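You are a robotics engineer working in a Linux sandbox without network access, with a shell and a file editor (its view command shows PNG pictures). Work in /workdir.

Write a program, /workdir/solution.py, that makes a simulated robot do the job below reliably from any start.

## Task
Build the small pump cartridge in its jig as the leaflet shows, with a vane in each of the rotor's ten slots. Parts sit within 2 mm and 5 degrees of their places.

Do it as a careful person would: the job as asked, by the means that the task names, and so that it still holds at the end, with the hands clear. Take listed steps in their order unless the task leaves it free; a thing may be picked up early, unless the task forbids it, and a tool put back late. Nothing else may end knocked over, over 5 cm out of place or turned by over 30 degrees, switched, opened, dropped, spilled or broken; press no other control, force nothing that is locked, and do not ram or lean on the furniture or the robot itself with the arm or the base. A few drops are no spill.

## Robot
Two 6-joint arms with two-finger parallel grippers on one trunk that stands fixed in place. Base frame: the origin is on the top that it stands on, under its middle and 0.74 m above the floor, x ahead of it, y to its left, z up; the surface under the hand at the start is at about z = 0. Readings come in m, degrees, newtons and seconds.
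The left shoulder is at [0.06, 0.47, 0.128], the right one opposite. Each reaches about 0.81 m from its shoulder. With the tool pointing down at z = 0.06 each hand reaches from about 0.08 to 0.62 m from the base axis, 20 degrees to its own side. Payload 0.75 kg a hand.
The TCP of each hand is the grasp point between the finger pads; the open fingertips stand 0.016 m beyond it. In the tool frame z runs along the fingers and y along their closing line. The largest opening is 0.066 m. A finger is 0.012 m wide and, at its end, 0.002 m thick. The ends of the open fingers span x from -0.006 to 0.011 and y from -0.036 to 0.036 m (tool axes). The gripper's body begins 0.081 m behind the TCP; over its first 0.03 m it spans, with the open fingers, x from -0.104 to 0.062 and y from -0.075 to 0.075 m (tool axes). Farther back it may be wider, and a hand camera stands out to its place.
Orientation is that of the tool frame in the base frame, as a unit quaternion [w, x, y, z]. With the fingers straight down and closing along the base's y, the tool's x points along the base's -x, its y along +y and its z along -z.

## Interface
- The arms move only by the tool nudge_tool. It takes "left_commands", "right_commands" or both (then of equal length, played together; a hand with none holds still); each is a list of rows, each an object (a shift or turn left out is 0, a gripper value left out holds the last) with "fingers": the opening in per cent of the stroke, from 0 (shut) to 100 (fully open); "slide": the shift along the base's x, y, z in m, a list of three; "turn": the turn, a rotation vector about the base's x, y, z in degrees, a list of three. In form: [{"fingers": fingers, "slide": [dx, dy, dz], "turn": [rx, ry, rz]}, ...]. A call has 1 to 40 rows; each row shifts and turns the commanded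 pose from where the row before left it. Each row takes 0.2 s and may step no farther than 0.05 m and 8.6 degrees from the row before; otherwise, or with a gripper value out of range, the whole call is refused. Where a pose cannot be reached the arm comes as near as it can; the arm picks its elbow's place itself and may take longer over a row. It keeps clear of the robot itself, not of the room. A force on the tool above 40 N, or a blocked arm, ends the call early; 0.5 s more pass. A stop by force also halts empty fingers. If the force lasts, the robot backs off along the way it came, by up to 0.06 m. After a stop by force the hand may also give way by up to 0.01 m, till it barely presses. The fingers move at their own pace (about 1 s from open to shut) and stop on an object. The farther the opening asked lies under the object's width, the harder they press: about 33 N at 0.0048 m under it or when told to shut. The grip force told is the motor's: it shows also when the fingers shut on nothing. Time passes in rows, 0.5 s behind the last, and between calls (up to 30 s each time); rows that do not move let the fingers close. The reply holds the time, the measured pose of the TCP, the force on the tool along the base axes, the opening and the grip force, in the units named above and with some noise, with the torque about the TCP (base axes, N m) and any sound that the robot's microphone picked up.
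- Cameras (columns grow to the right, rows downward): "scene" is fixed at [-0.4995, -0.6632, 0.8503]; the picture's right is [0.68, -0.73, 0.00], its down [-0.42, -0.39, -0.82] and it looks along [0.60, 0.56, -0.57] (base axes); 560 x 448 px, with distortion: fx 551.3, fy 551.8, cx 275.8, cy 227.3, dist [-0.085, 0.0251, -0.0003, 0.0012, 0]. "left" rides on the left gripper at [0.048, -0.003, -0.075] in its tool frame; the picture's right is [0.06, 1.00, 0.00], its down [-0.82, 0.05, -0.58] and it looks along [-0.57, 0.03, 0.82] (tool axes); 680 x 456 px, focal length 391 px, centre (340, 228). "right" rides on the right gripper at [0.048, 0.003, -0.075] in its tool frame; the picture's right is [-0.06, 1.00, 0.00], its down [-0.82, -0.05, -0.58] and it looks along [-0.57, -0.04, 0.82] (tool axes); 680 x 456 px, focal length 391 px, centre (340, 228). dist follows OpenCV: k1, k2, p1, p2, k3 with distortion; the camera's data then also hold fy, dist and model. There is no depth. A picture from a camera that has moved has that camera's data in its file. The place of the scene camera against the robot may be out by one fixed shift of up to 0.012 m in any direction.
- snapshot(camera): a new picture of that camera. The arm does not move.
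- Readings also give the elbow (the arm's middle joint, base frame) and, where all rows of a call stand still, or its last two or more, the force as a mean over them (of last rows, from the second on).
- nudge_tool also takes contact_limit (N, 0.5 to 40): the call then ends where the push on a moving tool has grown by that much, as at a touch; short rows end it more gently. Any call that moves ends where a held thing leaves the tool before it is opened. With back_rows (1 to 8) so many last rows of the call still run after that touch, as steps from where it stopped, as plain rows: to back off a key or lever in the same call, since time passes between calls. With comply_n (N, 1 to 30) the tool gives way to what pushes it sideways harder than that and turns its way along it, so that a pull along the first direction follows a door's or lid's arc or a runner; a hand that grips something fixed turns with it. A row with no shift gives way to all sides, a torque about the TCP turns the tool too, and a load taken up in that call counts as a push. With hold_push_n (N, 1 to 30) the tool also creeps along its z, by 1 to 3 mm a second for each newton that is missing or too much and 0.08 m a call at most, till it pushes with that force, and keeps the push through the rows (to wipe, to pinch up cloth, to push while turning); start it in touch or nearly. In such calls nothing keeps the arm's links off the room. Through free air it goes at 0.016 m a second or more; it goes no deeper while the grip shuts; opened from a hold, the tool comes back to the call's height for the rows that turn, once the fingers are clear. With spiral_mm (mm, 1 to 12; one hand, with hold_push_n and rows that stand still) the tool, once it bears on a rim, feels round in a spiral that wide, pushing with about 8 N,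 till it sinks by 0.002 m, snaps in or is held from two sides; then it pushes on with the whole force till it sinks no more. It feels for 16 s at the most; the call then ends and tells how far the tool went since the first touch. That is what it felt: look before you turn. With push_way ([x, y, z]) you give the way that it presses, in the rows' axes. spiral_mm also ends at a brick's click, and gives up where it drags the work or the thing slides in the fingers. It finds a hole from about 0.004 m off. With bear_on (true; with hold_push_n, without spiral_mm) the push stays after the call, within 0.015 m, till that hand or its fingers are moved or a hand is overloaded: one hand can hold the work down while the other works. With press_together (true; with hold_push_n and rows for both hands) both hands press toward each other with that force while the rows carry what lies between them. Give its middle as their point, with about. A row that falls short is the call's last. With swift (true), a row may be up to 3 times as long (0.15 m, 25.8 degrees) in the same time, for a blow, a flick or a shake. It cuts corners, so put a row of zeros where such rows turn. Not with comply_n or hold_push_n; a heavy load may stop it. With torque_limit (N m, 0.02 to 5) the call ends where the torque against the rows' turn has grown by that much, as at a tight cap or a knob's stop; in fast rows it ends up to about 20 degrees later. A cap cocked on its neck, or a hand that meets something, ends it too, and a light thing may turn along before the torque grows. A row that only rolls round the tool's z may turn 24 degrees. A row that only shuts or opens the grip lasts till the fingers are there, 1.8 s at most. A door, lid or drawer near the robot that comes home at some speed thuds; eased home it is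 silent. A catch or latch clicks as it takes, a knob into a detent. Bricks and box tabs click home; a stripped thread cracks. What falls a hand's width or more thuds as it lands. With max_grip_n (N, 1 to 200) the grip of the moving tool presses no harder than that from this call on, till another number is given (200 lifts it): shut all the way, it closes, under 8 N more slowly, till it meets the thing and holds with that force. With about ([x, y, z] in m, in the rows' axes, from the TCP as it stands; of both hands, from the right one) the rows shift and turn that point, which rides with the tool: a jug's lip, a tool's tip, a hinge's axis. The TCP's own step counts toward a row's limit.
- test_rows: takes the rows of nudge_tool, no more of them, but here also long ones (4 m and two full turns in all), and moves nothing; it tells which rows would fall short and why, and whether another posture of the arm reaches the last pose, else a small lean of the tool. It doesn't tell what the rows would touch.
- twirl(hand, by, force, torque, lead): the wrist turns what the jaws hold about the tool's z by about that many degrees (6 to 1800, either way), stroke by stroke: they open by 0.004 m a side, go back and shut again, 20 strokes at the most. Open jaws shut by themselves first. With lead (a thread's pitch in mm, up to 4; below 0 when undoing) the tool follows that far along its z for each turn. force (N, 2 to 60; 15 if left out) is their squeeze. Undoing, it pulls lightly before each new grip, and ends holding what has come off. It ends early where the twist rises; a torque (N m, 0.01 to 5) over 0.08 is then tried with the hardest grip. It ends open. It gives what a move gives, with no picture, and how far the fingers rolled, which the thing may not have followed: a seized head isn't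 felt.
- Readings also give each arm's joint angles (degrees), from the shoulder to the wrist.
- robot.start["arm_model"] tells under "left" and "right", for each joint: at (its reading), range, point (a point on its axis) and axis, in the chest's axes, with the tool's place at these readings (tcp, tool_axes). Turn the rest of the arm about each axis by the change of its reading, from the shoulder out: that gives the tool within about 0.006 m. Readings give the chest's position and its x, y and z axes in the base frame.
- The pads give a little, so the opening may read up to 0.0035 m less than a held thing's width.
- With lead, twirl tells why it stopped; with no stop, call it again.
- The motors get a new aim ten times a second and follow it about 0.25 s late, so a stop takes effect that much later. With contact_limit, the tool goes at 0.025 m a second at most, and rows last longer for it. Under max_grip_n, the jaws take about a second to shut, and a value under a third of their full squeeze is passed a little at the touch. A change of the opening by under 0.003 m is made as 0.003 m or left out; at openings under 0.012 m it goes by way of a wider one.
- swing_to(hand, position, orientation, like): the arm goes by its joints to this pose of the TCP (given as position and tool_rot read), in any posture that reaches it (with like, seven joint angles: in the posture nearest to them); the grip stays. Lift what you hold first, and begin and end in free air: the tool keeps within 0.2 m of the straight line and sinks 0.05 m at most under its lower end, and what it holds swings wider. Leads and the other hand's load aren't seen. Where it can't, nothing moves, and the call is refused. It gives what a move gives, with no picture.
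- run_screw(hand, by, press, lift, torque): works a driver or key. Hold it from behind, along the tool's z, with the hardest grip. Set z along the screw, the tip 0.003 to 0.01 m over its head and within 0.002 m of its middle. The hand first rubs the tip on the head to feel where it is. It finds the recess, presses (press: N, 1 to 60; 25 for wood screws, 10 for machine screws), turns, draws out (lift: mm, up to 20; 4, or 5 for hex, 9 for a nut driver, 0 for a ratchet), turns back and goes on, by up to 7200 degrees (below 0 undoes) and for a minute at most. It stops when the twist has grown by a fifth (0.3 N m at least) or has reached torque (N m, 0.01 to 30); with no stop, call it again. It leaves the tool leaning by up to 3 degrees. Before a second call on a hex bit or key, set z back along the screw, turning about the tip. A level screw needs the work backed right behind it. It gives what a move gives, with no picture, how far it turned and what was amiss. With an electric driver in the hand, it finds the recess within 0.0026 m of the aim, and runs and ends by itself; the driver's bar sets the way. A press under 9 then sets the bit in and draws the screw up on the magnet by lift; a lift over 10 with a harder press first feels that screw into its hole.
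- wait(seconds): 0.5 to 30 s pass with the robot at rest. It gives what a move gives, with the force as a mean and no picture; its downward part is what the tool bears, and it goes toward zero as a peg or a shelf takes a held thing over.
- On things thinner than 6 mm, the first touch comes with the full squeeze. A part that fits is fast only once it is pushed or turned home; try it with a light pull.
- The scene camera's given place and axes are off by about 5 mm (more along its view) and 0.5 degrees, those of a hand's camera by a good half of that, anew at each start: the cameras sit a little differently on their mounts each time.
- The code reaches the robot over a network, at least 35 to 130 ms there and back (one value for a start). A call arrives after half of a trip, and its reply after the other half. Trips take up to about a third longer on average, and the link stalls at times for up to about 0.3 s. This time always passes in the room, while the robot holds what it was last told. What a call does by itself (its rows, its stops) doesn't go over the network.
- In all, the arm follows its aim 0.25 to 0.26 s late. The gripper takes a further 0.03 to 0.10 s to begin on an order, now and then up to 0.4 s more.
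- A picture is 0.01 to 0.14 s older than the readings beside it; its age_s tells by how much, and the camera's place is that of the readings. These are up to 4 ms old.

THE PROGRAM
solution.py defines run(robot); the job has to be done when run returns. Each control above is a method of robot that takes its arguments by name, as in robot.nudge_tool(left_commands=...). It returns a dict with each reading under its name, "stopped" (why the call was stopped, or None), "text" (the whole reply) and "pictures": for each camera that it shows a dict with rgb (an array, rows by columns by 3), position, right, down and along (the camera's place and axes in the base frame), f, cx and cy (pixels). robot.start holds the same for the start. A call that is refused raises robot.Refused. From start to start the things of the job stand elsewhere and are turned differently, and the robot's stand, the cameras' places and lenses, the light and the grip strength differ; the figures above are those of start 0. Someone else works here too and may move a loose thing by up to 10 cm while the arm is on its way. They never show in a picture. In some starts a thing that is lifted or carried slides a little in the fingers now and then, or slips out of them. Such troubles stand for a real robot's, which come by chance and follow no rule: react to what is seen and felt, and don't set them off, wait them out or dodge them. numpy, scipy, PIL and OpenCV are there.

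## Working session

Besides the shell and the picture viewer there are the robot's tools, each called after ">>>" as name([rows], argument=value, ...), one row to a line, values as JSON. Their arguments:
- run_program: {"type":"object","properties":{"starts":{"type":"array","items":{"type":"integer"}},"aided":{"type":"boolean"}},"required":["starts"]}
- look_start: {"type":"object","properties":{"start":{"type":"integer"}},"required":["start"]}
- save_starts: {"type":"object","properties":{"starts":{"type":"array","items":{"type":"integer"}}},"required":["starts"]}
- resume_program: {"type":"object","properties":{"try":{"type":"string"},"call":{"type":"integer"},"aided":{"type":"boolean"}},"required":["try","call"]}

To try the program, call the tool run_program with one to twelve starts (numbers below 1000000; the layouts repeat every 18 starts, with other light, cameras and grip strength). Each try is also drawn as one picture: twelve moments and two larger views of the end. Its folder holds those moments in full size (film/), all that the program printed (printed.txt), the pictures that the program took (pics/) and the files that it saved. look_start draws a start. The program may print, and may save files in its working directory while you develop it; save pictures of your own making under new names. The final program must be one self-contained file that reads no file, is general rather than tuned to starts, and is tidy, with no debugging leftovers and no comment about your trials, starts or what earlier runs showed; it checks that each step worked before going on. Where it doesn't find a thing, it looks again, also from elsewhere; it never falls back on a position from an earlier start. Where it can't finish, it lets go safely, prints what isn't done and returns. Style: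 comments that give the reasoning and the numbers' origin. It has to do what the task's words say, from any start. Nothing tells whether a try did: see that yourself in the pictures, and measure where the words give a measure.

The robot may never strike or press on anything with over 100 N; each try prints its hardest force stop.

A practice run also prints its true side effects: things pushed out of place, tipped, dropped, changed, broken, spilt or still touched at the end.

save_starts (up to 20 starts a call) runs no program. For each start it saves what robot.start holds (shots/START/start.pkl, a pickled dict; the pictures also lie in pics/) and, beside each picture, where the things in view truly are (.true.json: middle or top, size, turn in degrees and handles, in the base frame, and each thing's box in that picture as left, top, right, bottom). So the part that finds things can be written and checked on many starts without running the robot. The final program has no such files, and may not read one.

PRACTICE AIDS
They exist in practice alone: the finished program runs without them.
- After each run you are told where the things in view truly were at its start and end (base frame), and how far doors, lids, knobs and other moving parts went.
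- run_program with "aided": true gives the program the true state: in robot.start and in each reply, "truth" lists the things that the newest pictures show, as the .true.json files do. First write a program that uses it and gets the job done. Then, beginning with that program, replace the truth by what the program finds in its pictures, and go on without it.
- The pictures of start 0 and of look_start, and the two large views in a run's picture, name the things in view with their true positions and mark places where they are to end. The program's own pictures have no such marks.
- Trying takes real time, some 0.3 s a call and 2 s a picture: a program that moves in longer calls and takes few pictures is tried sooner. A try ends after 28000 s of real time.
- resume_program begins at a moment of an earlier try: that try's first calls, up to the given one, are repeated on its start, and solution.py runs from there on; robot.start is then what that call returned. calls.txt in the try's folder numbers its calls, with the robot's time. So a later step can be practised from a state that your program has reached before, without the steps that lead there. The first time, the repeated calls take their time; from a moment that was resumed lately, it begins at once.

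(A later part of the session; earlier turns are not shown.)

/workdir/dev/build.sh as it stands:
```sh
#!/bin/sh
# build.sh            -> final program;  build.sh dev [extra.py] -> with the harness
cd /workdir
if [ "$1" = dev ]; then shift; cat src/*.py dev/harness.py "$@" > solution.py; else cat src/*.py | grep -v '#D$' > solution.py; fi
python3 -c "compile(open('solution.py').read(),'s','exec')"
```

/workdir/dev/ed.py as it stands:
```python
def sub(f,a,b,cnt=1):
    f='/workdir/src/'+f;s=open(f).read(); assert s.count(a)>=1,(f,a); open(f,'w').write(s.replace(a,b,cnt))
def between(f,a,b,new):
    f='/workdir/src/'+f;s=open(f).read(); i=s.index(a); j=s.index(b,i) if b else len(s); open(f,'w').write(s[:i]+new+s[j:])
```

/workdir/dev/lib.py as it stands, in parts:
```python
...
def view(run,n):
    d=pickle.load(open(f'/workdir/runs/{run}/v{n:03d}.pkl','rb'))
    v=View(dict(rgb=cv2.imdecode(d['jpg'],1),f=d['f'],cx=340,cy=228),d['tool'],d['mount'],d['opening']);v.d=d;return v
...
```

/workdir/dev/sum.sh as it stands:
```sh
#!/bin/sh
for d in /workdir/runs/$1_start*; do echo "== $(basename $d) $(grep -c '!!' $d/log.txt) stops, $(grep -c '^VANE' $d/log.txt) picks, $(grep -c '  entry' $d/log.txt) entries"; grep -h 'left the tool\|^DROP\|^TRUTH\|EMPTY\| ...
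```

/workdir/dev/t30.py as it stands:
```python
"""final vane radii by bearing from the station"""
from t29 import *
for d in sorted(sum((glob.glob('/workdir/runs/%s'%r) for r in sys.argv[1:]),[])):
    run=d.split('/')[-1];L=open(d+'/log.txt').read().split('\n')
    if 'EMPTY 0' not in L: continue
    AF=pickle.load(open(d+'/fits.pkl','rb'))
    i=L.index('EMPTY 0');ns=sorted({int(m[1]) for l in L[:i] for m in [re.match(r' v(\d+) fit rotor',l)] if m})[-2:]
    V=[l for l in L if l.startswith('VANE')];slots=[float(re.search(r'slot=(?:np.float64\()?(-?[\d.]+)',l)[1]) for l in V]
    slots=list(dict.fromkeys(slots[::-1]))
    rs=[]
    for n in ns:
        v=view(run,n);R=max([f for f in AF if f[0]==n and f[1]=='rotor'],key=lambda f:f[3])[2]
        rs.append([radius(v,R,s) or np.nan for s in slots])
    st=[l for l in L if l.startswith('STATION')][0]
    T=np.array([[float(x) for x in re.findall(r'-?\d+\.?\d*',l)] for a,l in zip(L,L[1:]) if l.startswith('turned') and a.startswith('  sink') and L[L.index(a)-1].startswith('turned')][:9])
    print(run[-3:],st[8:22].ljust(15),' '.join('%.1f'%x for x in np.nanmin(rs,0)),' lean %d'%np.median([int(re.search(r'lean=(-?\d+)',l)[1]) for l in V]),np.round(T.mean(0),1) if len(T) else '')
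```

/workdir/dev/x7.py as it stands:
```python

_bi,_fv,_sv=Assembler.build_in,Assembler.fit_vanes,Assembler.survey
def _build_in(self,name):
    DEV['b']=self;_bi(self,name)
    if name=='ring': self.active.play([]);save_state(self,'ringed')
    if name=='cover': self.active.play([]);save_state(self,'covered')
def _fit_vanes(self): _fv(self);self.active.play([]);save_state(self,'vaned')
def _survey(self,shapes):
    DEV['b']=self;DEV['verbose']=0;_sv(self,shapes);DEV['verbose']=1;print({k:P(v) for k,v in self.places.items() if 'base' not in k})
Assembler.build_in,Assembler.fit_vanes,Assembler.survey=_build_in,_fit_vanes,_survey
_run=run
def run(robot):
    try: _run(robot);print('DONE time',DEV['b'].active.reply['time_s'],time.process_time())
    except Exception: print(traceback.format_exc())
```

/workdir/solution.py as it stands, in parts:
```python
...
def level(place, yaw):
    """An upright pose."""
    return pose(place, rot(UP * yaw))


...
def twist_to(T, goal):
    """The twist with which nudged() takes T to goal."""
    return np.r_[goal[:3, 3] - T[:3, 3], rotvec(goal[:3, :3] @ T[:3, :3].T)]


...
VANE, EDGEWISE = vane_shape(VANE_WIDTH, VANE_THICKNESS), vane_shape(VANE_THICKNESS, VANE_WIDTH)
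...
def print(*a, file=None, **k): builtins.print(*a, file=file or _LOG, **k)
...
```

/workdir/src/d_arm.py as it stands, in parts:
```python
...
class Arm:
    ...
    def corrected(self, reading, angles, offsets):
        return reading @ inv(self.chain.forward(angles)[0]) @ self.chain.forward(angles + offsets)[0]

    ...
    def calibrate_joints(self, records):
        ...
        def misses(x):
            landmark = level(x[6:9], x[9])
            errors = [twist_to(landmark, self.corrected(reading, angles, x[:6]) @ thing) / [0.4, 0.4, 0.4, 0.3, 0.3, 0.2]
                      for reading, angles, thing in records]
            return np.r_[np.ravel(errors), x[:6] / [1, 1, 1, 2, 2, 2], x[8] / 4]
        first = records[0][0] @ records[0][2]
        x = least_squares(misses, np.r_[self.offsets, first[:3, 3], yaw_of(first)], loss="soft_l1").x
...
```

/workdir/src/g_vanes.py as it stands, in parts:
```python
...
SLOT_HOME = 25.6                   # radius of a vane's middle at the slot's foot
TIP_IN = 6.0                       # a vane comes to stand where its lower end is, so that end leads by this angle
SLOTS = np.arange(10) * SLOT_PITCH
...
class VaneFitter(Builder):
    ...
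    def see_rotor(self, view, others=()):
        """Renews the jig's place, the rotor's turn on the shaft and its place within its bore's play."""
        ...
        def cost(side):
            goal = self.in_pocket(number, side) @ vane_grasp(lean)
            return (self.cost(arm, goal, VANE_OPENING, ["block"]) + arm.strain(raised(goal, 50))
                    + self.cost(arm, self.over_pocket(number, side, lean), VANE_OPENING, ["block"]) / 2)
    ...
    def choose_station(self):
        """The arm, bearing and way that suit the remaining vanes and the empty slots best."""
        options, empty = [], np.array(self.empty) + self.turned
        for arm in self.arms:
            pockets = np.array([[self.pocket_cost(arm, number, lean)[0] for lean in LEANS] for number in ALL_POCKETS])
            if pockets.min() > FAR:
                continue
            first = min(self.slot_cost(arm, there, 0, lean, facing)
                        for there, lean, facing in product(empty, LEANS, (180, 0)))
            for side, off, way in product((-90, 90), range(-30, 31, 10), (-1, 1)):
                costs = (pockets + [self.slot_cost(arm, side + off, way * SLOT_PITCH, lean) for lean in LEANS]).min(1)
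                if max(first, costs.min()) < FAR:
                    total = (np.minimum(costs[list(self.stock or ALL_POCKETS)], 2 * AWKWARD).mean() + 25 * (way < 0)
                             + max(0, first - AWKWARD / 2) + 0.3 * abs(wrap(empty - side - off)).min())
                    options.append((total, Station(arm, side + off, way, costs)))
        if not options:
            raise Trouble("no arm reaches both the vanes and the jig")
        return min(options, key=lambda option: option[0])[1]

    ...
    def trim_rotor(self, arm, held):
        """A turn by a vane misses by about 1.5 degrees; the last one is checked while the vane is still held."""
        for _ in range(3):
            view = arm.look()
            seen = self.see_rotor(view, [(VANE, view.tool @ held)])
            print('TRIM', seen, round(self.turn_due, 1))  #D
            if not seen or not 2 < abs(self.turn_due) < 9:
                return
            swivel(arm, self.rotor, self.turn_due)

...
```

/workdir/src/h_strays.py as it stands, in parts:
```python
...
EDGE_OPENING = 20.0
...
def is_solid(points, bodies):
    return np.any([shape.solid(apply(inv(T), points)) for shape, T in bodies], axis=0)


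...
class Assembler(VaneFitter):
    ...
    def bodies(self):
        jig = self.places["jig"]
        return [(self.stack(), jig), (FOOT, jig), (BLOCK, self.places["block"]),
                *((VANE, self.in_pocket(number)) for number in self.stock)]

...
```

```bash
cd /workdir/dev; sh sum.sh 048 | grep -v 'EMPTY\|DONE\|is built' | cut -c1-110; python3 t30.py '048_*' 2>&1 | tail -30; python3 t27.py 48 | sed 's/ .* final/ final/'; python3 t31.py '048_*'
```

```text
== 048_start156 0 stops, 10 picks, 13 entries
 1 STATION right (-100, 1, array([27.99, 27.4 , 26.77, 26.09, 25.53, 27.64, 27.06, 26.44, 25.77, 25.33]))
 1 TRIM True 0.2
 1 SQUARE -1.6
== 048_start157 0 stops, 10 picks, 13 entries
 1 The ring: it is no longer where it was.
 1 STATION right (-90, 1, array([21.82, 22.19, 22.72, 24.26, 24.83, 20.53, 20.76, 21.27, 21.82, 23.14]))
 1 TRIM True 1.6
 1 SQUARE 0.3
== 048_start158 0 stops, 10 picks, 13 entries
 1 STATION right (-90, 1, array([37.37, 36.56, 35.72, 34.82, 33.99, 30.14, 29.8 , 29.39, 28.92, 28.35]))
 1 TRIM True 2.2
 1 TRIM True 1.2
 1 SQUARE -3.6
 1 SQUARE 1.5
== 048_start159 0 stops, 10 picks, 13 entries
 1 STATION right (-90, 1, array([19.61, 19.83, 19.94, 20.11, 20.24, 26.83, 22.51, 19.22, 19.51, 20.03]))
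 1 TRIM True 2.8
 1 TRIM True 2.1
 1 TRIM True -0.3
 1 SQUARE 0.4
== 048_start160 0 stops, 10 picks, 17 entries
 1 STATION right (-90, 1, array([25.65, 25.09, 24.48, 32.82, 40.2 , 25.19, 24.63, 24.01, 23.59, 55.33]))
 1 TRIM True 0.4
 1 SQUARE -1.3
== 048_start161 1 stops, 10 picks, 14 entries
 1  !! t124.7 left stopped in row 7 (left hand): the held thing left the tool; the commanded pose is now the m
 1 The rotor: it slipped out of the fingers.
 1 STATION right (-90, 1, array([22.31, 24.37, 25.6 , 25.89, 26.25, 20.82, 21.14, 23.05, 24.97, 27.25]))
 1 TRIM True 2.1
 1 TRIM True 1.3
 1 SQUARE -0.8
== 048_start162 0 stops, 10 picks, 13 entries
 1 STATION right (-90, 1, array([15.66, 15.2 , 14.9 , 14.8 , 14.82, 15.06, 14.43, 14.16, 14.06, 14.3 ]))
 1 TRIM True 1.3
 1 SQUARE 0.2
== 048_start163 0 stops, 10 picks, 14 entries
 1 STATION right (-90, 1, array([20.56, 22.19, 24.92, 35.76, 55.8 , 16.8 , 19.04, 19.89, 28.6 , 35.03]))
 1 TRIM True -0.8
 1 SQUARE 0.6
== 048_start164 0 stops, 10 picks, 16 entries
 1 STATION left (90, 1, array([   inf,  46.52,  32.93,  27.65,  24.27, 121.83,  43.47,  32.09,  29.97,  27.55]
 1 STATION left (90, 1, array([   inf,  47.83,  32.07,  27.36,  23.82, 124.66,  43.39,  32.26,  29.55,  27.23]
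 1 TRIM True 0.2
 1 SQUARE 1.0
== 048_start165 0 stops, 10 picks, 14 entries
 1 STATION left (90, 1, array([29.71, 29.2 , 28.89, 28.44, 28.76, 23.56, 22.52, 21.66, 20.89, 20.2 ]))
 1 TRIM True -3.1
 1 TRIM True -3.4
 1 TRIM True 0.0
 1 SQUARE 0.4
== 048_start166 0 stops, 10 picks, 13 entries
 1 STATION right (-90, 1, array([19.74, 21.58, 24.26, 27.35, 27.46, 19.58, 19.79, 21.41, 24.39, 27.66]))
 1 TRIM True -0.3
 1 SQUARE 0.2
== 048_start167 2 stops, 10 picks, 18 entries
 1 STATION right (-100, 1, array([22.08, 21.73, 21.66, 21.85, 26.37, 22.09, 21.81, 24.38, 35.99, 63.38]))
 1 TRIM True 3.7
 1 TRIM True -1.0
 1 SQUARE -2.9
 1 SQUARE -2.4
 1 SQUARE -2.8
 1 SQUARE -2.2
 1 SQUARE -0.4
156 right (-100, 1  25.8 26.5 26.2 26.4 26.9 26.3 26.7 26.4 26.3 26.9  lean -41 [ -0.   -0.4  -1.9   1.2  -0.1  -0.3  -6.7 -14.5   2.2]
157 right (-90, 1,  26.0 25.9 26.5 27.0 26.8 27.1 26.4 26.1 27.0 25.8  lean -22 [ 0.9 -0.7 -0.3  1.3 -0.7 -0.7  1.4 -0.3  1.4]
158 right (-90, 1,  28.3 26.2 26.4 26.1 26.3 26.3 26.3 26.2 26.8 25.5  lean -22 [ -0.6   1.7  -4.2   2.5   1.   -0.3  -5.9 -11.7   1.1]
159 right (-90, 1,  26.2 26.4 26.3 26.9 26.7 26.6 26.7 26.4 26.6 26.1  lean -18 [ -0.6   0.9  -1.2   2.4   0.9  -0.4  -5.4 -11.    0.9]
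160 right (-90, 1,  27.6 26.6 26.5 27.2 27.3 27.2 26.4 26.6 26.7 26.4  lean -37 [ 2.3 -0.4  0.9  1.6 -3.1 -0.5 -2.1 -9.7  1.5]
161 right (-90, 1,  25.9 26.7 26.3 26.3 26.0 26.2 26.4 26.8 26.4 26.1  lean -22 [ -0.7   1.1  -1.2   2.6   0.2  -0.4  -6.4 -11.6   0.5]
162 right (-90, 1,  25.7 26.1 26.3 26.9 26.7 27.1 26.5 26.3 26.2 26.7  lean -22 [ -0.2   0.6  -0.8   2.1   0.5  -0.5  -5.8 -10.2   0.5]
163 right (-90, 1,  26.4 26.2 26.4 26.8 27.0 26.6 26.5 26.6 26.7 26.9  lean -28 [ 2.  -0.8  0.3  0.  -1.7 -0.2 -1.3 -4.5  0.4]
164 left (90, 1, a  26.4 26.4 26.0 26.1 26.6 26.5 26.4 26.1 26.4 27.3  lean -22 [ 1.3 -0.1  0.7 -0.2 -0.2  0.1 -4.1  9.9  0.6]
165 left (90, 1, a  25.9 25.0 26.4 26.4 26.9 27.0 26.1 26.6 26.9 26.8  lean -25 [ 0.4 -1.2  1.  -0.4  0.  -0.1 -2.6 10.4 -0. ]
166 right (-90, 1,  25.7 26.5 26.6 27.0 26.8 26.4 26.2 26.2 26.6 26.3  lean -22 [ 1.  -0.4  0.4  0.9 -1.4 -0.6 -2.  -6.1 -0. ]
167 right (-100, 1  26.0 26.0 26.6 26.4 26.5 26.4 26.8 26.3 26.6 26.4  lean -37 [ -0.    0.8  -2.5   2.1  -0.3  -0.3  -6.8 -14.1   1.7]
048_start156 final -1.7
048_start157 final 0.9
048_start158 final 0.2
048_start159 final 2.1
048_start160 final -0.5
048_start161 final 2.3
048_start162 final -0.9
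048_start163 final -0.5
048_start164 final 0.2
048_start165 final 0.1
048_start166 final 1.3
048_start167 final 0.2
small 2 mean -0.79 sd 1.74 [1.7 2.4 2.5]
big 118 mean -0.72 sd 1.63 [1.1 3.  4.2]
156 25.4 28.5 26.5 28.4 27.1 26.1 25.6 25.9 27.9 nan
157 26.6 27.4 26.9 nan 28.1 26.0 25.8 25.5 nan 26.0
158 28.1 26.1 26.2 nan 27.8 28.3 28.0 27.8 nan 28.3
159 26.9 26.9 25.8 nan 26.7 27.2 26.1 27.9 nan 26.1
160 27.8 27.2 nan nan 26.5 26.0 27.6 26.6 nan 27.5
161 28.2 28.3 26.8 nan 26.7 27.6 26.9 26.0 nan 25.7
162 25.5 25.5 nan 25.6 27.3 26.8 25.8 nan 26.1 25.5
163 26.2 25.9 27.0 28.0 25.6 nan 27.2 28.7 nan 27.0
164 25.9 28.0 25.5 nan 25.6 26.7 25.6 26.3 nan 27.0
165 27.4 26.3 26.7 nan 27.7 27.3 26.5 nan 25.9 26.1
166 27.0 25.5 28.1 nan 25.8 26.9 27.2 27.4 nan 25.5
167 27.6 nan 27.0 27.0 27.0 29.1 26.0 28.1 26.4 25.6
97 mean 26.79 sd 0.93 >27.5: 25 >28: 15
[[ 28.5  36.1 -41.   -1.2   1.9  -1.5   1.3  -0.3   0.4  -7.9 -12.7  -0.1  -0.3  -0.2  -1.7   1.4   0.1  -0.3  -9.4 -16.7   2.1]
 [ 28.4  37.6 -41.   -1.8   3.5  -3.8   1.2  -0.1   0.2  -7.9 -11.8   1.4  -1.9   0.4  -3.7   1.3   0.5  -0.3  -5.8 -14.5   3.7]
 [ 27.9  35.  -41.   -1.2   3.2  -2.8   0.8  -0.3   0.1  -6.7 -11.9   1.5  -0.6   0.1  -3.1   1.3   0.5   0.1  -8.5 -16.9   2.7]
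 [ 27.4  35.1 -22.   -0.2   1.1  -0.1   1.3  -0.7   0.1  -6.7  -9.8   0.2   0.8  -1.   -0.5   1.4  -0.5  -0.6  -7.  -12.7   0.4]
 [ 28.1  35.3 -22.   -0.2   0.5   0.1   1.4  -0.6   0.1  -6.7  -8.7  -1.    1.   -2.   -0.2   0.9  -0.7  -0.4  -1.3  -3.2   3.1]
 [ 28.1  36.5 -15.   -0.3   4.9  -1.7   2.4   0.5   0.4  -6.8 -12.4  -3.7  -0.2   1.6  -1.4   2.3   0.7  -0.3  -5.6 -11.4  -0.9]
 [ 27.8  36.  -22.   -1.    7.8  -3.    2.6   1.1  -0.1  -6.6 -12.4   2.4  -0.9   1.6  -5.7   2.4   1.2  -0.2  -6.8 -11.3   0. ]
 [ 28.3  38.2 -22.   -0.5   7.4  -4.6   2.3   1.1  -0.4  -5.3  -8.6  -0.9  -0.4   1.6  -5.8   2.5   1.2  -0.3  -7.4 -12.6   1.5]
 [ 28.   36.7 -22.   -1.8   4.7  -2.    2.4   0.3  -0.1  -6.2 -13.    2.2  -1.3   2.   -3.7   2.7   0.8  -0.4  -5.7 -12.7  -0.2]
 [ 27.8  41.2 -22.   -1.5   4.6  -2.6   2.6   0.8  -0.1  -5.8 -11.5   2.   -1.5   1.5  -3.7   2.8   1.2  -0.6  -2.2  -9.2   2.2]
 [ 28.3  37.3 -22.   -1.6   7.8  -2.9   2.4   1.3   0.1  -6.9 -11.    2.4  -1.8   0.4  -4.8   2.5   2.   -0.5  -7.1 -12.9   3.3]
 [ 27.9  37.8 -15.   -0.2   2.7   0.3   2.2   0.5  -0.4  -6.5 -10.    0.4  -0.1   0.8  -0.1   2.6   0.8  -0.8  -6.2 -12.   -0.1]
 [ 27.8  36.4 -41.    1.9  -0.    5.4   1.1  -3.8  -0.3  -3.7  -9.9  -1.2   2.   -2.8   2.7   0.7  -4.   -0.2   5.7  -1.3  -0.4]
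 [ 27.6  34.5 -34.   -0.3   1.1   1.7   1.6  -3.5   0.3  -3.4  -8.3  -2.2   1.6  -1.4   2.1   1.8  -3.4  -0.7  -1.5 -12.3   1.7]
 [ 27.5  31.  -28.    2.2   5.5  -1.1   1.5  -2.3   0.6  -4.4  -8.1   0.    2.8  -0.1  -1.2   1.3  -2.4  -0.1  -3.3  -7.9  -0.4]
 [ 28.2  35.4 -15.   -0.7   2.8  -0.9   2.6   0.1   0.1  -6.5 -11.2  -0.1  -0.6   1.   -1.4   2.6   0.6  -0.8  -6.2 -12.7   0.7]
 [ 28.3  38.6 -22.   -1.3   4.7  -1.2   2.9   0.2  -0.   -7.4 -10.4   0.2  -0.9   1.7  -1.8   2.9   0.3  -0.6  -6.2 -11.1   0.4]
 [ 27.6  37.2 -22.   -0.1   2.4  -0.9   2.1  -0.2  -0.1  -7.5 -10.8  -0.2  -0.2   1.2  -1.    2.4   0.   -0.2  -7.2 -11.4   0.7]
 [ 27.3  37.6 -22.   -0.8   2.6  -0.4   2.1   0.1   0.1  -7.1  -8.9   0.4  -0.2   0.3  -1.    2.2   0.5  -0.6  -4.6  -9.4   1.4]
 [ 28.   39.  -34.    2.9  -1.1   1.6   0.1  -1.9  -0.1  -8.1  -9.9   1.1   3.   -1.3   1.8  -0.1  -1.9   0.1   4.4   3.9  -0.4]
 [ 28.7  38.9 -34.    2.6   0.1   0.7   0.2  -1.8   0.2  -8.1 -11.1   0.    2.3  -1.5   0.9   0.2  -1.9  -0.7   1.7   1.8   2.2]
 [ 28.   36.6 -22.    0.6   1.7   3.4  -0.3  -0.9  -0.1   4.3  -1.    0.9   1.6   0.9   1.5  -0.2  -0.4   0.3  -2.8  11.8   0.1]
 [ 27.4  36.2 -22.   -0.4  -0.    3.7  -0.3  -0.1  -0.5   5.3  -4.7  -1.4  -0.4  -0.8   0.3  -0.2   0.6  -0.2  -2.    9.9   0.3]
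 [ 27.7  35.7 -22.   -0.6  -0.1   2.7   0.   -0.   -0.3   2.7  -3.4  -0.5   0.6  -0.8  -0.1   0.    0.1  -0.   -3.6  12.7  -0.1]
 [ 27.3  34.8 -34.   -0.6  -1.6   6.6  -1.1  -1.1  -0.3   2.5   1.8   1.4   1.2  -2.    1.9  -1.1  -1.   -0.   -3.5  12.3   3. ]
 [ 28.1  37.  -22.    1.4  -0.9  -0.8   0.8  -1.8   0.5  -7.2  -9.4  -0.5   1.6  -1.2  -0.9   0.5  -1.8  -0.8   7.4   7.6  -0.7]
 [ 27.4  36.1 -22.    0.8   1.1   0.9   1.   -1.5  -0.1  -7.5  -7.3  -1.7   1.2   0.4   1.3   1.1  -1.4  -0.4  -4.2  -8.5  -1.3]
 [ 27.6  26.2 -41.   -1.6   1.7  -0.8   1.4  -0.6   0.4  -7.9 -11.9  -0.2  -0.7   0.1  -1.2   1.5  -0.3  -0.5  -7.8 -17.1   2. ]
 [ 29.1  36.6 -41.   -0.5   6.4  -1.    2.1  -0.9   0.3  -7.9 -13.3   3.1   0.1   1.3  -3.1   2.2  -0.5  -0.2  -6.7 -12.9   2.5]
 [ 28.1  35.4 -34.   -2.3   4.1  -2.1   1.8   0.    0.5  -7.2 -12.4   1.5  -0.3   0.2  -4.2   2.2   0.3  -0.4  -7.5 -16.7   0.8]]
```

```bash
cd /workdir; sed -i 's/^TIP_IN = 6.0 /TIP_IN = 3.0 /' src/g_vanes.py; cat src/c_vision.py; grep -h '^SQUARE\|^turned\|at grasp' runs/048_start167/log.txt | tail -26 | cut -c1-120
```

```text
# ---------------------------------------------------------------- finding things in a picture

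Sighting = namedtuple("Sighting", "pose score seen")   # score: how well the edges agree, 0 to 1
# How many pixels to each side a fit looks for an edge, round by round; WIDE may start 4 mm off.
NARROW, WIDE = (6, 4, 3, 2, 2), (16, 12, 8, 6, 4, 3, 2, 2)


def best_of(shape, sightings):
    """One that is mostly hidden counts for less."""
    return max(sightings, key=lambda s: s.score * min(1.0, s.seen / (0.4 * len(shape.edges))),
               default=Sighting(None, 0.0, 0))


def has_room(shape, T, others):
    """Whether a thing could lie so, rather than in the bench or in other bodies."""
    core = apply(T, shape.edges[:, :3] * [0.97, 0.97, 0.6] + UP * 0.2 * shape.faces[-1])
    return core[:, 2].min() > -5 and all(other.solid(apply(inv(place), core)).mean() < 0.2 for other, place in others)


class View:
    """A picture from a hand's camera, with the pose of that camera."""

    def __init__(self, picture, tool, mount, opening):
        self.rgb = picture["rgb"].astype(np.float32)
        self.smooth = cv2.GaussianBlur(self.rgb, (0, 0), 0.7)
        self.focal = picture["f"]
        self.middle = np.array([picture["cx"], picture["cy"]]) - 0.5
        self.size = np.array(self.rgb.shape[1::-1])
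        self.tool, self.mount = tool, mount
        self.free = np.ones(self.rgb.shape[:2], np.uint8)
        if opening is not None:
            self.mask_fingers(opening)

    @property
    def camera(self):
        return self.tool @ self.mount

    def foreseen(self, tool):
        """The same view from another pose of the tool, to tell what would be seen from there."""
        view = copy.copy(self)
        view.tool = tool
        return view

    def mask_fingers(self, opening):
        """Each finger hides a wedge, and its carriage all that lies beside and below that."""
        for side in (-1, 1):
            corners = finger_corners(opening, side)
            outline = self.project(apply(self.tool, corners))
            root = outline[-2] + 1.9 * (outline[-1] - outline[-2])
            outward = 900 * unit(self.project(apply(self.tool, corners[-1] + [0, side, 0])) - outline[-1])
            polygon = np.vstack([outline[1] + 3 * (outline[0] - outline[1]), outline[1:-1], root,
                                 root + outward, root + outward + [0, 900]])
            cv2.fillPoly(self.free, [np.round(polygon).astype(np.int32)], 0)
        self.free = cv2.erode(self.free, np.ones((5, 5), np.uint8))

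    def project(self, points):
        local = apply(inv(self.camera), points)
        return local[..., :2] / np.maximum(local[..., 2:], 1.0) * self.focal + self.middle

    def shows(self, pixels, border=3):
        inside = ((pixels > border) & (pixels < self.size - 1 - border)).all(-1)
        column, row = np.moveaxis(np.clip(pixels, 0, self.size - 1).astype(int), -1, 0)
        return inside & (self.free[row, column] > 0)

    def colours(self, pixels, picture=None):
        pixels = pixels.astype(np.float32)
        return cv2.remap(self.smooth if picture is None else picture, pixels[..., 0], pixels[..., 1],
                         cv2.INTER_CUBIC, borderMode=cv2.BORDER_REPLICATE)

    def unhidden(self, points, bodies):
        """Which points have a clear line to the camera past the bodies (shape, pose)."""
        ways = unit(self.camera[:3, 3] - points)
        clear = self.shows(self.project(points))
        for shape, T in bodies:
            first = np.maximum(((apply(T, UP * 20) - points) * ways).sum(1) - 55, 0)
            rays = points[:, None] + (first[:, None] + np.r_[1.2, 2, 3, 4.5, 6:110:2])[..., None] * ways[:, None]
            clear[clear] = ~shape.solid(apply(inv(T), rays[clear])).any(1)
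        return clear

    def outline(self, shape, T, others=()):
        """The edge samples that should be seen: their points in the thing's frame, their
        pixels, the direction to their left in the picture and their dark side."""
        edges = [shape.edges]
        eye = apply(inv(T), self.camera[:3, 3])
        for x, y, radius, low, high in shape.posts:
            way = eye[:2] - (x, y)
            spread = np.degrees(np.arccos(min(1.0, radius / norm(way))))
            for angle in bearing(way) + np.array([-spread, spread]):
                foot = polar(radius, angle) + (x, y, 0)
                edges.append(line(foot + UP * low, foot + UP * high, spacing=3))
        edges = np.vstack(edges)
        edges = edges[self.unhidden(apply(T, edges[:, :3]), [(shape, T), *others])]
        pixels = self.project(apply(T, edges[:, :3]))
        along = unit(self.project(apply(T, edges[:, :3] + 0.1 * edges[:, 3:6])) - pixels)
        return edges[:, :3], pixels, along[:, ::-1] * [1, -1], edges[:, 6]

    def nearest_edges(self, pixels, normals, dark, reach):
        """Offset and contrast of the best edge within reach pixels across each sample."""
        across = np.arange(-reach - 1, reach + 1.01, 0.5)
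        spots = pixels[:, None] + across[:, None] * normals[:, None]
        colours = self.colours(spots)
        slope = colours[:, 2:] - colours[:, :-2]
        contrast = np.linalg.norm(slope, axis=2) * (slope.sum(2) * dark[:, None] <= 0)
        before, here, after = contrast[:, :-2], contrast[:, 1:-1], contrast[:, 2:]
        across = across[2:-2]
        peaks = (here >= before) & (here >= after) & self.shows(spots[:, 2:-2], 1)
        merit = np.sqrt(here) * peaks * np.exp(-0.5 * (across / (0.8 * reach)) ** 2)
        best = np.arange(len(pixels)), merit.argmax(1)
        bend = np.minimum(before[best] - 2 * here[best] + after[best], -1e-6)
        offset = across[best[1]] + 0.5 * np.clip(0.5 * (before[best] - after[best]) / bend, -0.5, 0.5)
        return offset, here[best] * (merit[best] > 0)

    def agreement(self, pixels, normals, dark):
        """The share of samples that lie on an edge of their own direction, less those across one."""
        offset, contrast = self.nearest_edges(pixels, normals, dark, 2.5)
        spots = pixels + offset[:, None] * normals
        along = normals[:, ::-1] * [1, -1]
        sides = self.colours(spots[:, None] + 0.5 * np.stack([along, -along], 1))
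        lengthwise = ((sides[:, 0] - sides[:, 1]) ** 2).sum(1)
        straight = (contrast ** 2 - lengthwise) / (contrast ** 2 + lengthwise + 25)
        return float(np.mean(straight * np.exp(-0.5 * offset ** 2)))

    def fit(self, shape, guess, slack, others=(), reaches=NARROW):
        """Pulls a thing's outline onto the picture's edges. slack holds how far the pose may
        lie from the guess: along and about the guess's own x, y and z."""
        T = guess
        stiffness = 1.0 / np.square(slack)
        for reach in reaches:
            points, pixels, normals, dark = self.outline(shape, T, others)
            if len(points) < 12:
                return Sighting(T, 0.0, 0)
            offset, contrast = self.nearest_edges(pixels, normals, dark, reach)
            found = pixels + offset[:, None] * normals
            trust = np.clip((contrast - 4) / 20, 0, 1)

            def misses(twist):
                return ((self.project(apply(guess @ nudged(np.eye(4), twist), points)) - found) * normals).sum(1)
            twist = twist_to(np.eye(4), inv(guess) @ T)
            miss = misses(twist)
            slopes = np.column_stack([(misses(twist + step) - miss) / 0.01 for step in 0.01 * np.eye(6)])
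            change = np.zeros(6)
            for scale in (reach / 2, reach / 4, reach / 5):
                weighted = slopes.T * (trust / (1 + ((miss + slopes @ change) / scale) ** 2))
                change = -np.linalg.solve(weighted @ slopes + np.diag(stiffness), weighted @ miss + stiffness * twist)
            T = guess @ nudged(np.eye(4), twist + change)
        points, pixels, normals, dark = self.outline(shape, T, others)
        if len(points) < 12:
            return Sighting(T, 0.0, 0)
        return Sighting(T, self.agreement(pixels, normals, dark), len(points))

    def edge_directions(self, frame, z, grid):
        """The picture as seen from straight above on one plane, reduced to the direction of
        its edges: a complex number of twice that angle, so that either polarity counts."""
        x, y = np.meshgrid(grid, grid)
        pixels = self.project(apply(frame, np.dstack([x, y, np.full(x.shape, z)])))
        distance = norm(apply(frame, UP * z) - self.camera[:3, 3])
        blurred = cv2.GaussianBlur(self.rgb, (0, 0), max(0.6, 0.45 * (grid[1] - grid[0]) * self.focal / distance))
        plan = self.colours(pixels, blurred)
        slope = (cv2.Sobel(plan, -1, 1, 0) + 1j * cv2.Sobel(plan, -1, 0, 1)) / 8
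        shown = cv2.erode(self.shows(pixels).astype(np.uint8), np.ones((3, 3), np.uint8))
        return (slope ** 2).sum(2) / ((abs(slope) ** 2).sum(2) + 40) * shown

    def search(self, shape, frame, radius, yaws, count=1, cell=1.2):
        """The likeliest poses, each with its merit, of a thing that stands on the frame's plane
        within radius of its origin, by correlating edge directions."""
        half = int((radius + np.hypot(*shape.edges[:, :2].T).max()) / cell) + 2
        size = cv2.getOptimalDFTSize(2 * half)
        grid = (np.arange(size) - half) * cell
        spectra = [np.fft.fft2(self.edge_directions(frame, z, grid)) for z in shape.faces]
        scores = []
        for yaw in yaws:
            total = 0
            for z, spectrum in zip(shape.faces, spectra):
                edges = moved(shape.edges[shape.edges[:, 2] == z], level((0, 0, 0), yaw))
                kernel = np.zeros((size, size), np.complex64)
                column, row = np.round(edges[:, :2].T / cell).astype(int)
                np.add.at(kernel, (row, column), -(edges[:, 3] + 1j * edges[:, 4]) ** 2)
                total = total + spectrum * np.fft.fft2(kernel).conj()
            scores.append(np.fft.ifft2(total).real)
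        best, best_yaw = np.max(scores, 0), np.argmax(scores, 0)
        best[np.hypot(*np.meshgrid(grid, grid)) > radius] = 0
        poses = []
        for _ in range(count):
            row, column = np.unravel_index(best.argmax(), best.shape)
            poses.append((best[row, column], frame @ level((grid[column], grid[row], 0), yaws[best_yaw[row, column]])))
            best[np.hypot(*np.meshgrid(grid - grid[column], grid - grid[row])) < 12] = 0
        return poses

    def find(self, shape, frame, radius, slack, yaw_range=180, others=(), count=1, cell=1.2, reaches=NARROW):
        """Search, then fit; the best sighting."""
        reach = min(yaw_range, shape.period / 2)
        yaws = np.linspace(-reach, reach, 2 * int(reach / 3.5) + 1)
        return best_of(shape, [self.fit(shape, guess, slack, others, reaches)
                               for _, guess in self.search(shape, frame, radius, yaws, count, cell)])

    def find_askew(self, shape, centre, radius, heights, others):
        """Finds a round part that may lie on something or lean on it. Its circles alone
        pick the likely heights and tilts; only for those is its turn searched."""
        circles = shape._replace(edges=repeated([shape.edges], np.arange(12) * shape.period / 12))
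        tilts = [polar(tilt, 360 * i / count) for tilt, count in ((0, 1), (9, 6), (18, 10), (28, 14), (40, 16))
                 for i in range(count)]
        guesses = [guess for height in heights for tilt in tilts
                   for guess in self.search(circles, pose((*centre[:2], height), rot(tilt)), radius, [0], 2, 2.0)]
        picked = []
        for _, guess in sorted(guesses, key=lambda pair: -pair[0]):
            # Seen edge-on, the top would pass for any straight line.
            facing = unit(self.camera[:3, 3] - apply(guess, UP * shape.faces[-1])) @ guess[:3, 2]
            if len(picked) < 20 and facing > 0.35 and has_room(shape, guess, others):
                picked += [guess] * (sum(norm((guess - T)[:3, 3]) < 20 for T in picked) < 5)
        sightings = [self.find(shape, T, 4, [10, 10, 15, 10, 10, 10], others=others) for T in picked]
        return best_of(shape, [s for s in sightings if has_room(shape, s.pose, others)])
turned [-2.3   4.07 -2.15  1.75  0.    0.53] [ -7.2 -12.4   1.5]
turned [-0.28  0.21 -4.15  2.21  0.32 -0.43] [ -7.5 -16.7   0.8]
at grasp [-0.23 -0.13 -4.56  0.25  0.2   0.26]
turned [-0.68  4.23 -2.37  2.12 -0.62  0.33] [ -9.  -14.5   0.5]
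turned [ 0.49  0.45 -3.74  2.16 -0.24 -0.2 ] [ -8.8 -14.9  -0.5]
at grasp [-0.13 -0.51 -3.02 -0.39 -0.02 -0.37]
turned [-0.1   1.82 -0.44  1.09 -0.43  0.05] [ 5.1 11.3 -1. ]
turned [ 0.61  1.11 -0.02  1.25 -0.28  0.08] [ -6.2 -14.5  -1.8]
turned [-0.11 -0.27  1.04  0.34  0.27  0.21] [ -5.7 -10.1  -3.2]
at grasp [-0.56 -0.38 -0.1  -0.01  0.03  0.2 ]
SQUARE -2.9
at grasp [ 0.26  0.83 -1.78  0.38  0.11  0.24]
turned [ 0.18  0.01  0.02 -0.04 -0.25  0.43] [-0.7  0.1  1.9]
SQUARE -2.4
at grasp [ 0.26  0.33  0.82 -0.06 -0.13  0.61]
turned [ 0.03 -0.04 -0.09 -0.01 -0.12  0.75] [ 2.1 -3.5  5.2]
turned [ 0.03 -0.14 -0.09 -0.01 -0.13  0.28] [-0.3  0.2  3.2]
SQUARE -2.8
at grasp [-0.68 -0.3   0.07 -0.03  0.15  0.1 ]
turned [ 0.57  0.12  0.01  0.04 -0.14  0.81] [ 2.2 -4.5  4.1]
turned [ 0.57  0.12 -0.08 -0.07 -0.15  0.34] [ 4.3 -6.8  5.2]
SQUARE -2.2
at grasp [-0.51  0.14  0.35  0.11  0.14  0.07]
turned [ 0.06 -0.13 -0.    0.   -0.    1.82] [ 2.2 -2.9  3.7]
turned [-0.04 -0.04 -0.01  0.14  0.01 -0.07] [ 0.7 -1.3  1.6]
SQUARE -0.4
```

```bash
cd /workdir/dev; cat > e.py <<'E'
from ed import *
sub('g_vanes.py','''        """The arm, bearing and way that suit the remaining vanes and the empty slots best."""
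''','''        """The arm, bearing and way that suit the remaining vanes and the empty slots best.
        Anticlockwise is preferred, as the fitted vanes then stay at their slots' feet."""
''')
sub('g_vanes.py','''            seen = self.see_rotor(view, [(VANE, view.tool @ held)])
            print('TRIM', seen, round(self.turn_due, 1))  #D
            if not seen or not 2 < abs(self.turn_due) < 9:
                return
''','''            if not self.see_rotor(view, [(VANE, view.tool @ held)]) or not 2 < abs(self.turn_due) < 9:
                print('TRIM', round(self.turn_due, 1))  #D
                return
            print('TRIM', round(self.turn_due, 1))  #D
''')
E
python3 e.py; cd ..; sh dev/build.sh; wc solution.py; python3 -m pyflakes solution.py 2>&1 | head; python3 -m pycodestyle --max-line-length=120 solution.py 2>&1 | head -20; awk 'length>120{print FNR": "length": "$0}' solution.py; grep -n 'print(' solution.py; grep -n -B4 '^# ------' solution.py | grep -v '^--$' | cut -c1-70
```

```text
 1928 12429 98342 solution.py
python3.13: No module named pyflakes
python3.13: No module named pycodestyle
851: 121:             errors = [twist_to(landmark, self.corrected(reading, angles, x[:6]) @ thing) / [0.4, 0.4, 0.4, 0.3, 0.3, 0.2]
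1415: 125: LEANS = (-22, -15, -28, -34, -41, -47, -8, 0)   # leaning back, the camera sees under the fingers and the arm reaches farther
1820: 121:             return self.cost(arm, end @ grasp, EDGE_OPENING, ["jig", "block"]) + 20 * is_solid(tips, self.bodies()).sum()
36:        print(f"{subject}: {trouble}.")
1923:        print("The pump cartridge is built.")
1925:        print(f"Not done: {', '.join(name for name, _ in steps)}, as {trouble}.")
35-    except Trouble as trouble:
36-        print(f"{subject}: {trouble}.")
37-
38-
39:# ---------------------------------------------------------------- 
130-    return rot(UP * yaw) @ rot([0, 180 + lean, 0])
131-
132-
133-
134:# ----------------------------------------------------------------
335-# The fingers close along a vane's y: on its faces, or, where it h
336-VANE, EDGEWISE = vane_shape(VANE_WIDTH, VANE_THICKNESS), vane_shap
337-LYING = lying_shape()
338-
339:# ----------------------------------------------------------------
547-                picked += [guess] * (sum(norm((guess - T)[:3, 3]) 
548-        sightings = [self.find(shape, T, 4, [10, 10, 15, 10, 10, 1
549-        return best_of(shape, [s for s in sightings if has_room(sh
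550-
551:# ----------------------------------------------------------------
857-        return level(x[6:9], x[9])
858-
859-
860-
861:# ----------------------------------------------------------------
1002-            raise Trouble(f"the {arm.side} camera does not show t
1003-        arm.jig = self.places["jig"]
1004-
1005-
1006:# ---------------------------------------------------------------
1095-        if abs(twist_to(arm.pose, goal)[5]) < 0.5:
1096-            break
1097-
1098-
1099:# ---------------------------------------------------------------
1397-                arm.let_go(45)
1398-        raise Trouble("the plate is not seen to stand square in i
1399-
1400-
1401:# ---------------------------------------------------------------
1718-        if len(self.empty) >= before:
1719-            raise Trouble("it has not ended up in its slot")
1720-
1721-
1722:# ---------------------------------------------------------------
1904-                self.active.let_go(40)
1905-        raise Trouble(f"{len(self.empty)} of the slots could not 
1906-
1907-
1908:# ---------------------------------------------------------------
```

```bash
cd /workdir/dev; cat > e.py <<'E'
from ed import *
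import glob
sub('d_arm.py','''            landmark = level(x[6:9], x[9])
            errors = [twist_to(landmark, self.corrected(reading, angles, x[:6]) @ thing) / [0.4, 0.4, 0.4, 0.3, 0.3, 0.2]
                      for reading, angles, thing in records]
            return np.r_[np.ravel(errors), x[:6] / [1, 1, 1, 2, 2, 2], x[8] / 4]
''','''            errors = np.array([twist_to(level(x[6:9], x[9]), self.corrected(reading, angles, x[:6]) @ thing)
                               for reading, angles, thing in records])
            # Each term is scaled by its scatter: a sighting's, the offsets' and that of the bench's height.
            return np.r_[np.ravel(errors / [0.4, 0.4, 0.4, 0.3, 0.3, 0.2]), x[:6] / [1, 1, 1, 2, 2, 2], x[8] / 4]
''')
sub('g_vanes.py','''LEANS = (-22, -15, -28, -34, -41, -47, -8, 0)   # leaning back, the camera sees under the fingers and the arm reaches farther
''','''# Leaning back, the camera sees under the fingers and the arm reaches farther; the best first.
LEANS = (-22, -15, -28, -34, -41, -47, -8, 0)
''')
sub('h_strays.py','''            return self.cost(arm, end @ grasp, EDGE_OPENING, ["jig", "block"]) + 20 * is_solid(tips, self.bodies()).sum()
''','''            blocked = is_solid(tips, self.bodies()).sum()
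            return self.cost(arm, end @ grasp, EDGE_OPENING, ["jig", "block"]) + 20 * blocked
''')
for i,f in enumerate(sorted(glob.glob('/workdir/src/*.py'))):
    s=open(f).read().strip('\n')+'\n'
    open(f,'w').write(('\n\n' if i else '')+s)
E
python3 e.py; cd ..; sh dev/build.sh; awk 'length>120{print FNR": "length": "$0}' solution.py; python3 - <<'E'
import ast,re,collections
s=open('/workdir/solution.py').read();t=ast.parse(s)
uses=collections.Counter()
for n in ast.walk(t):
    if isinstance(n,ast.Name) and isinstance(n.ctx,ast.Load): uses[n.id]+=1
    if isinstance(n,ast.Attribute) and isinstance(n.ctx,ast.Load): uses[n.attr]+=1
for n in ast.walk(t):
    if isinstance(n,(ast.FunctionDef,ast.ClassDef)) and not uses[n.name]: print('unused def',n.name)
    if isinstance(n,ast.Attribute) and isinstance(n.ctx,ast.Store) and not uses[n.attr]: print('unused attr',n.attr)
    if isinstance(n,ast.alias) and not uses[(n.asname or n.name)]: print('unused import',n.name)
for n in t.body:
    if isinstance(n,ast.Assign):
        for m in ast.walk(n):
            if isinstance(m,ast.Name) and isinstance(m.ctx,ast.Store) and not uses[m.id]: print('unused global',m.id)
for f in ast.walk(t):
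    if isinstance(f,ast.FunctionDef):
        L={m.id for m in ast.walk(f) if isinstance(m,ast.Name) and isinstance(m.ctx,ast.Load)}
        for m in ast.walk(f):
            if isinstance(m,ast.Name) and isinstance(m.ctx,ast.Store) and m.id not in L and m.id!='_': print('unused local',f.name,m.id)
        for a in f.args.args:
            if a.arg not in L and a.arg!='self': print('unused arg',f.name,a.arg)
print(re.findall(r'\n\n\n\n',s), [l for l in s.split('\n') if l!=l.rstrip()])
E
grep -n -i 'trial\|\bstart\b\|\bstarts\b\|\btry\b\|tries\|\bruns\?\b\|earlier' solution.py | grep '#\|"""' | cut -c1-150
```

```text
unused def run
[] []
32:    """Tells what went wrong and goes on, so that the caller can try again."""
135:# the middle of its underside; x runs through the dowel pins (or their holes, or a slot).
342:# How many pixels to each side a fit looks for an edge, round by round; WIDE may start 4 mm off.
922:        """A view of a point from a convenient pose, as unlike the earlier views as may be; or None."""
1403:# slot lies in the arm's own plane, so that the shoulder's and elbow's errors run along the slot.
```

```bash
cd /workdir; cp -r src old/src_049; sh dev/build.sh dev dev/x7.py
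```

```text
(no output)
```

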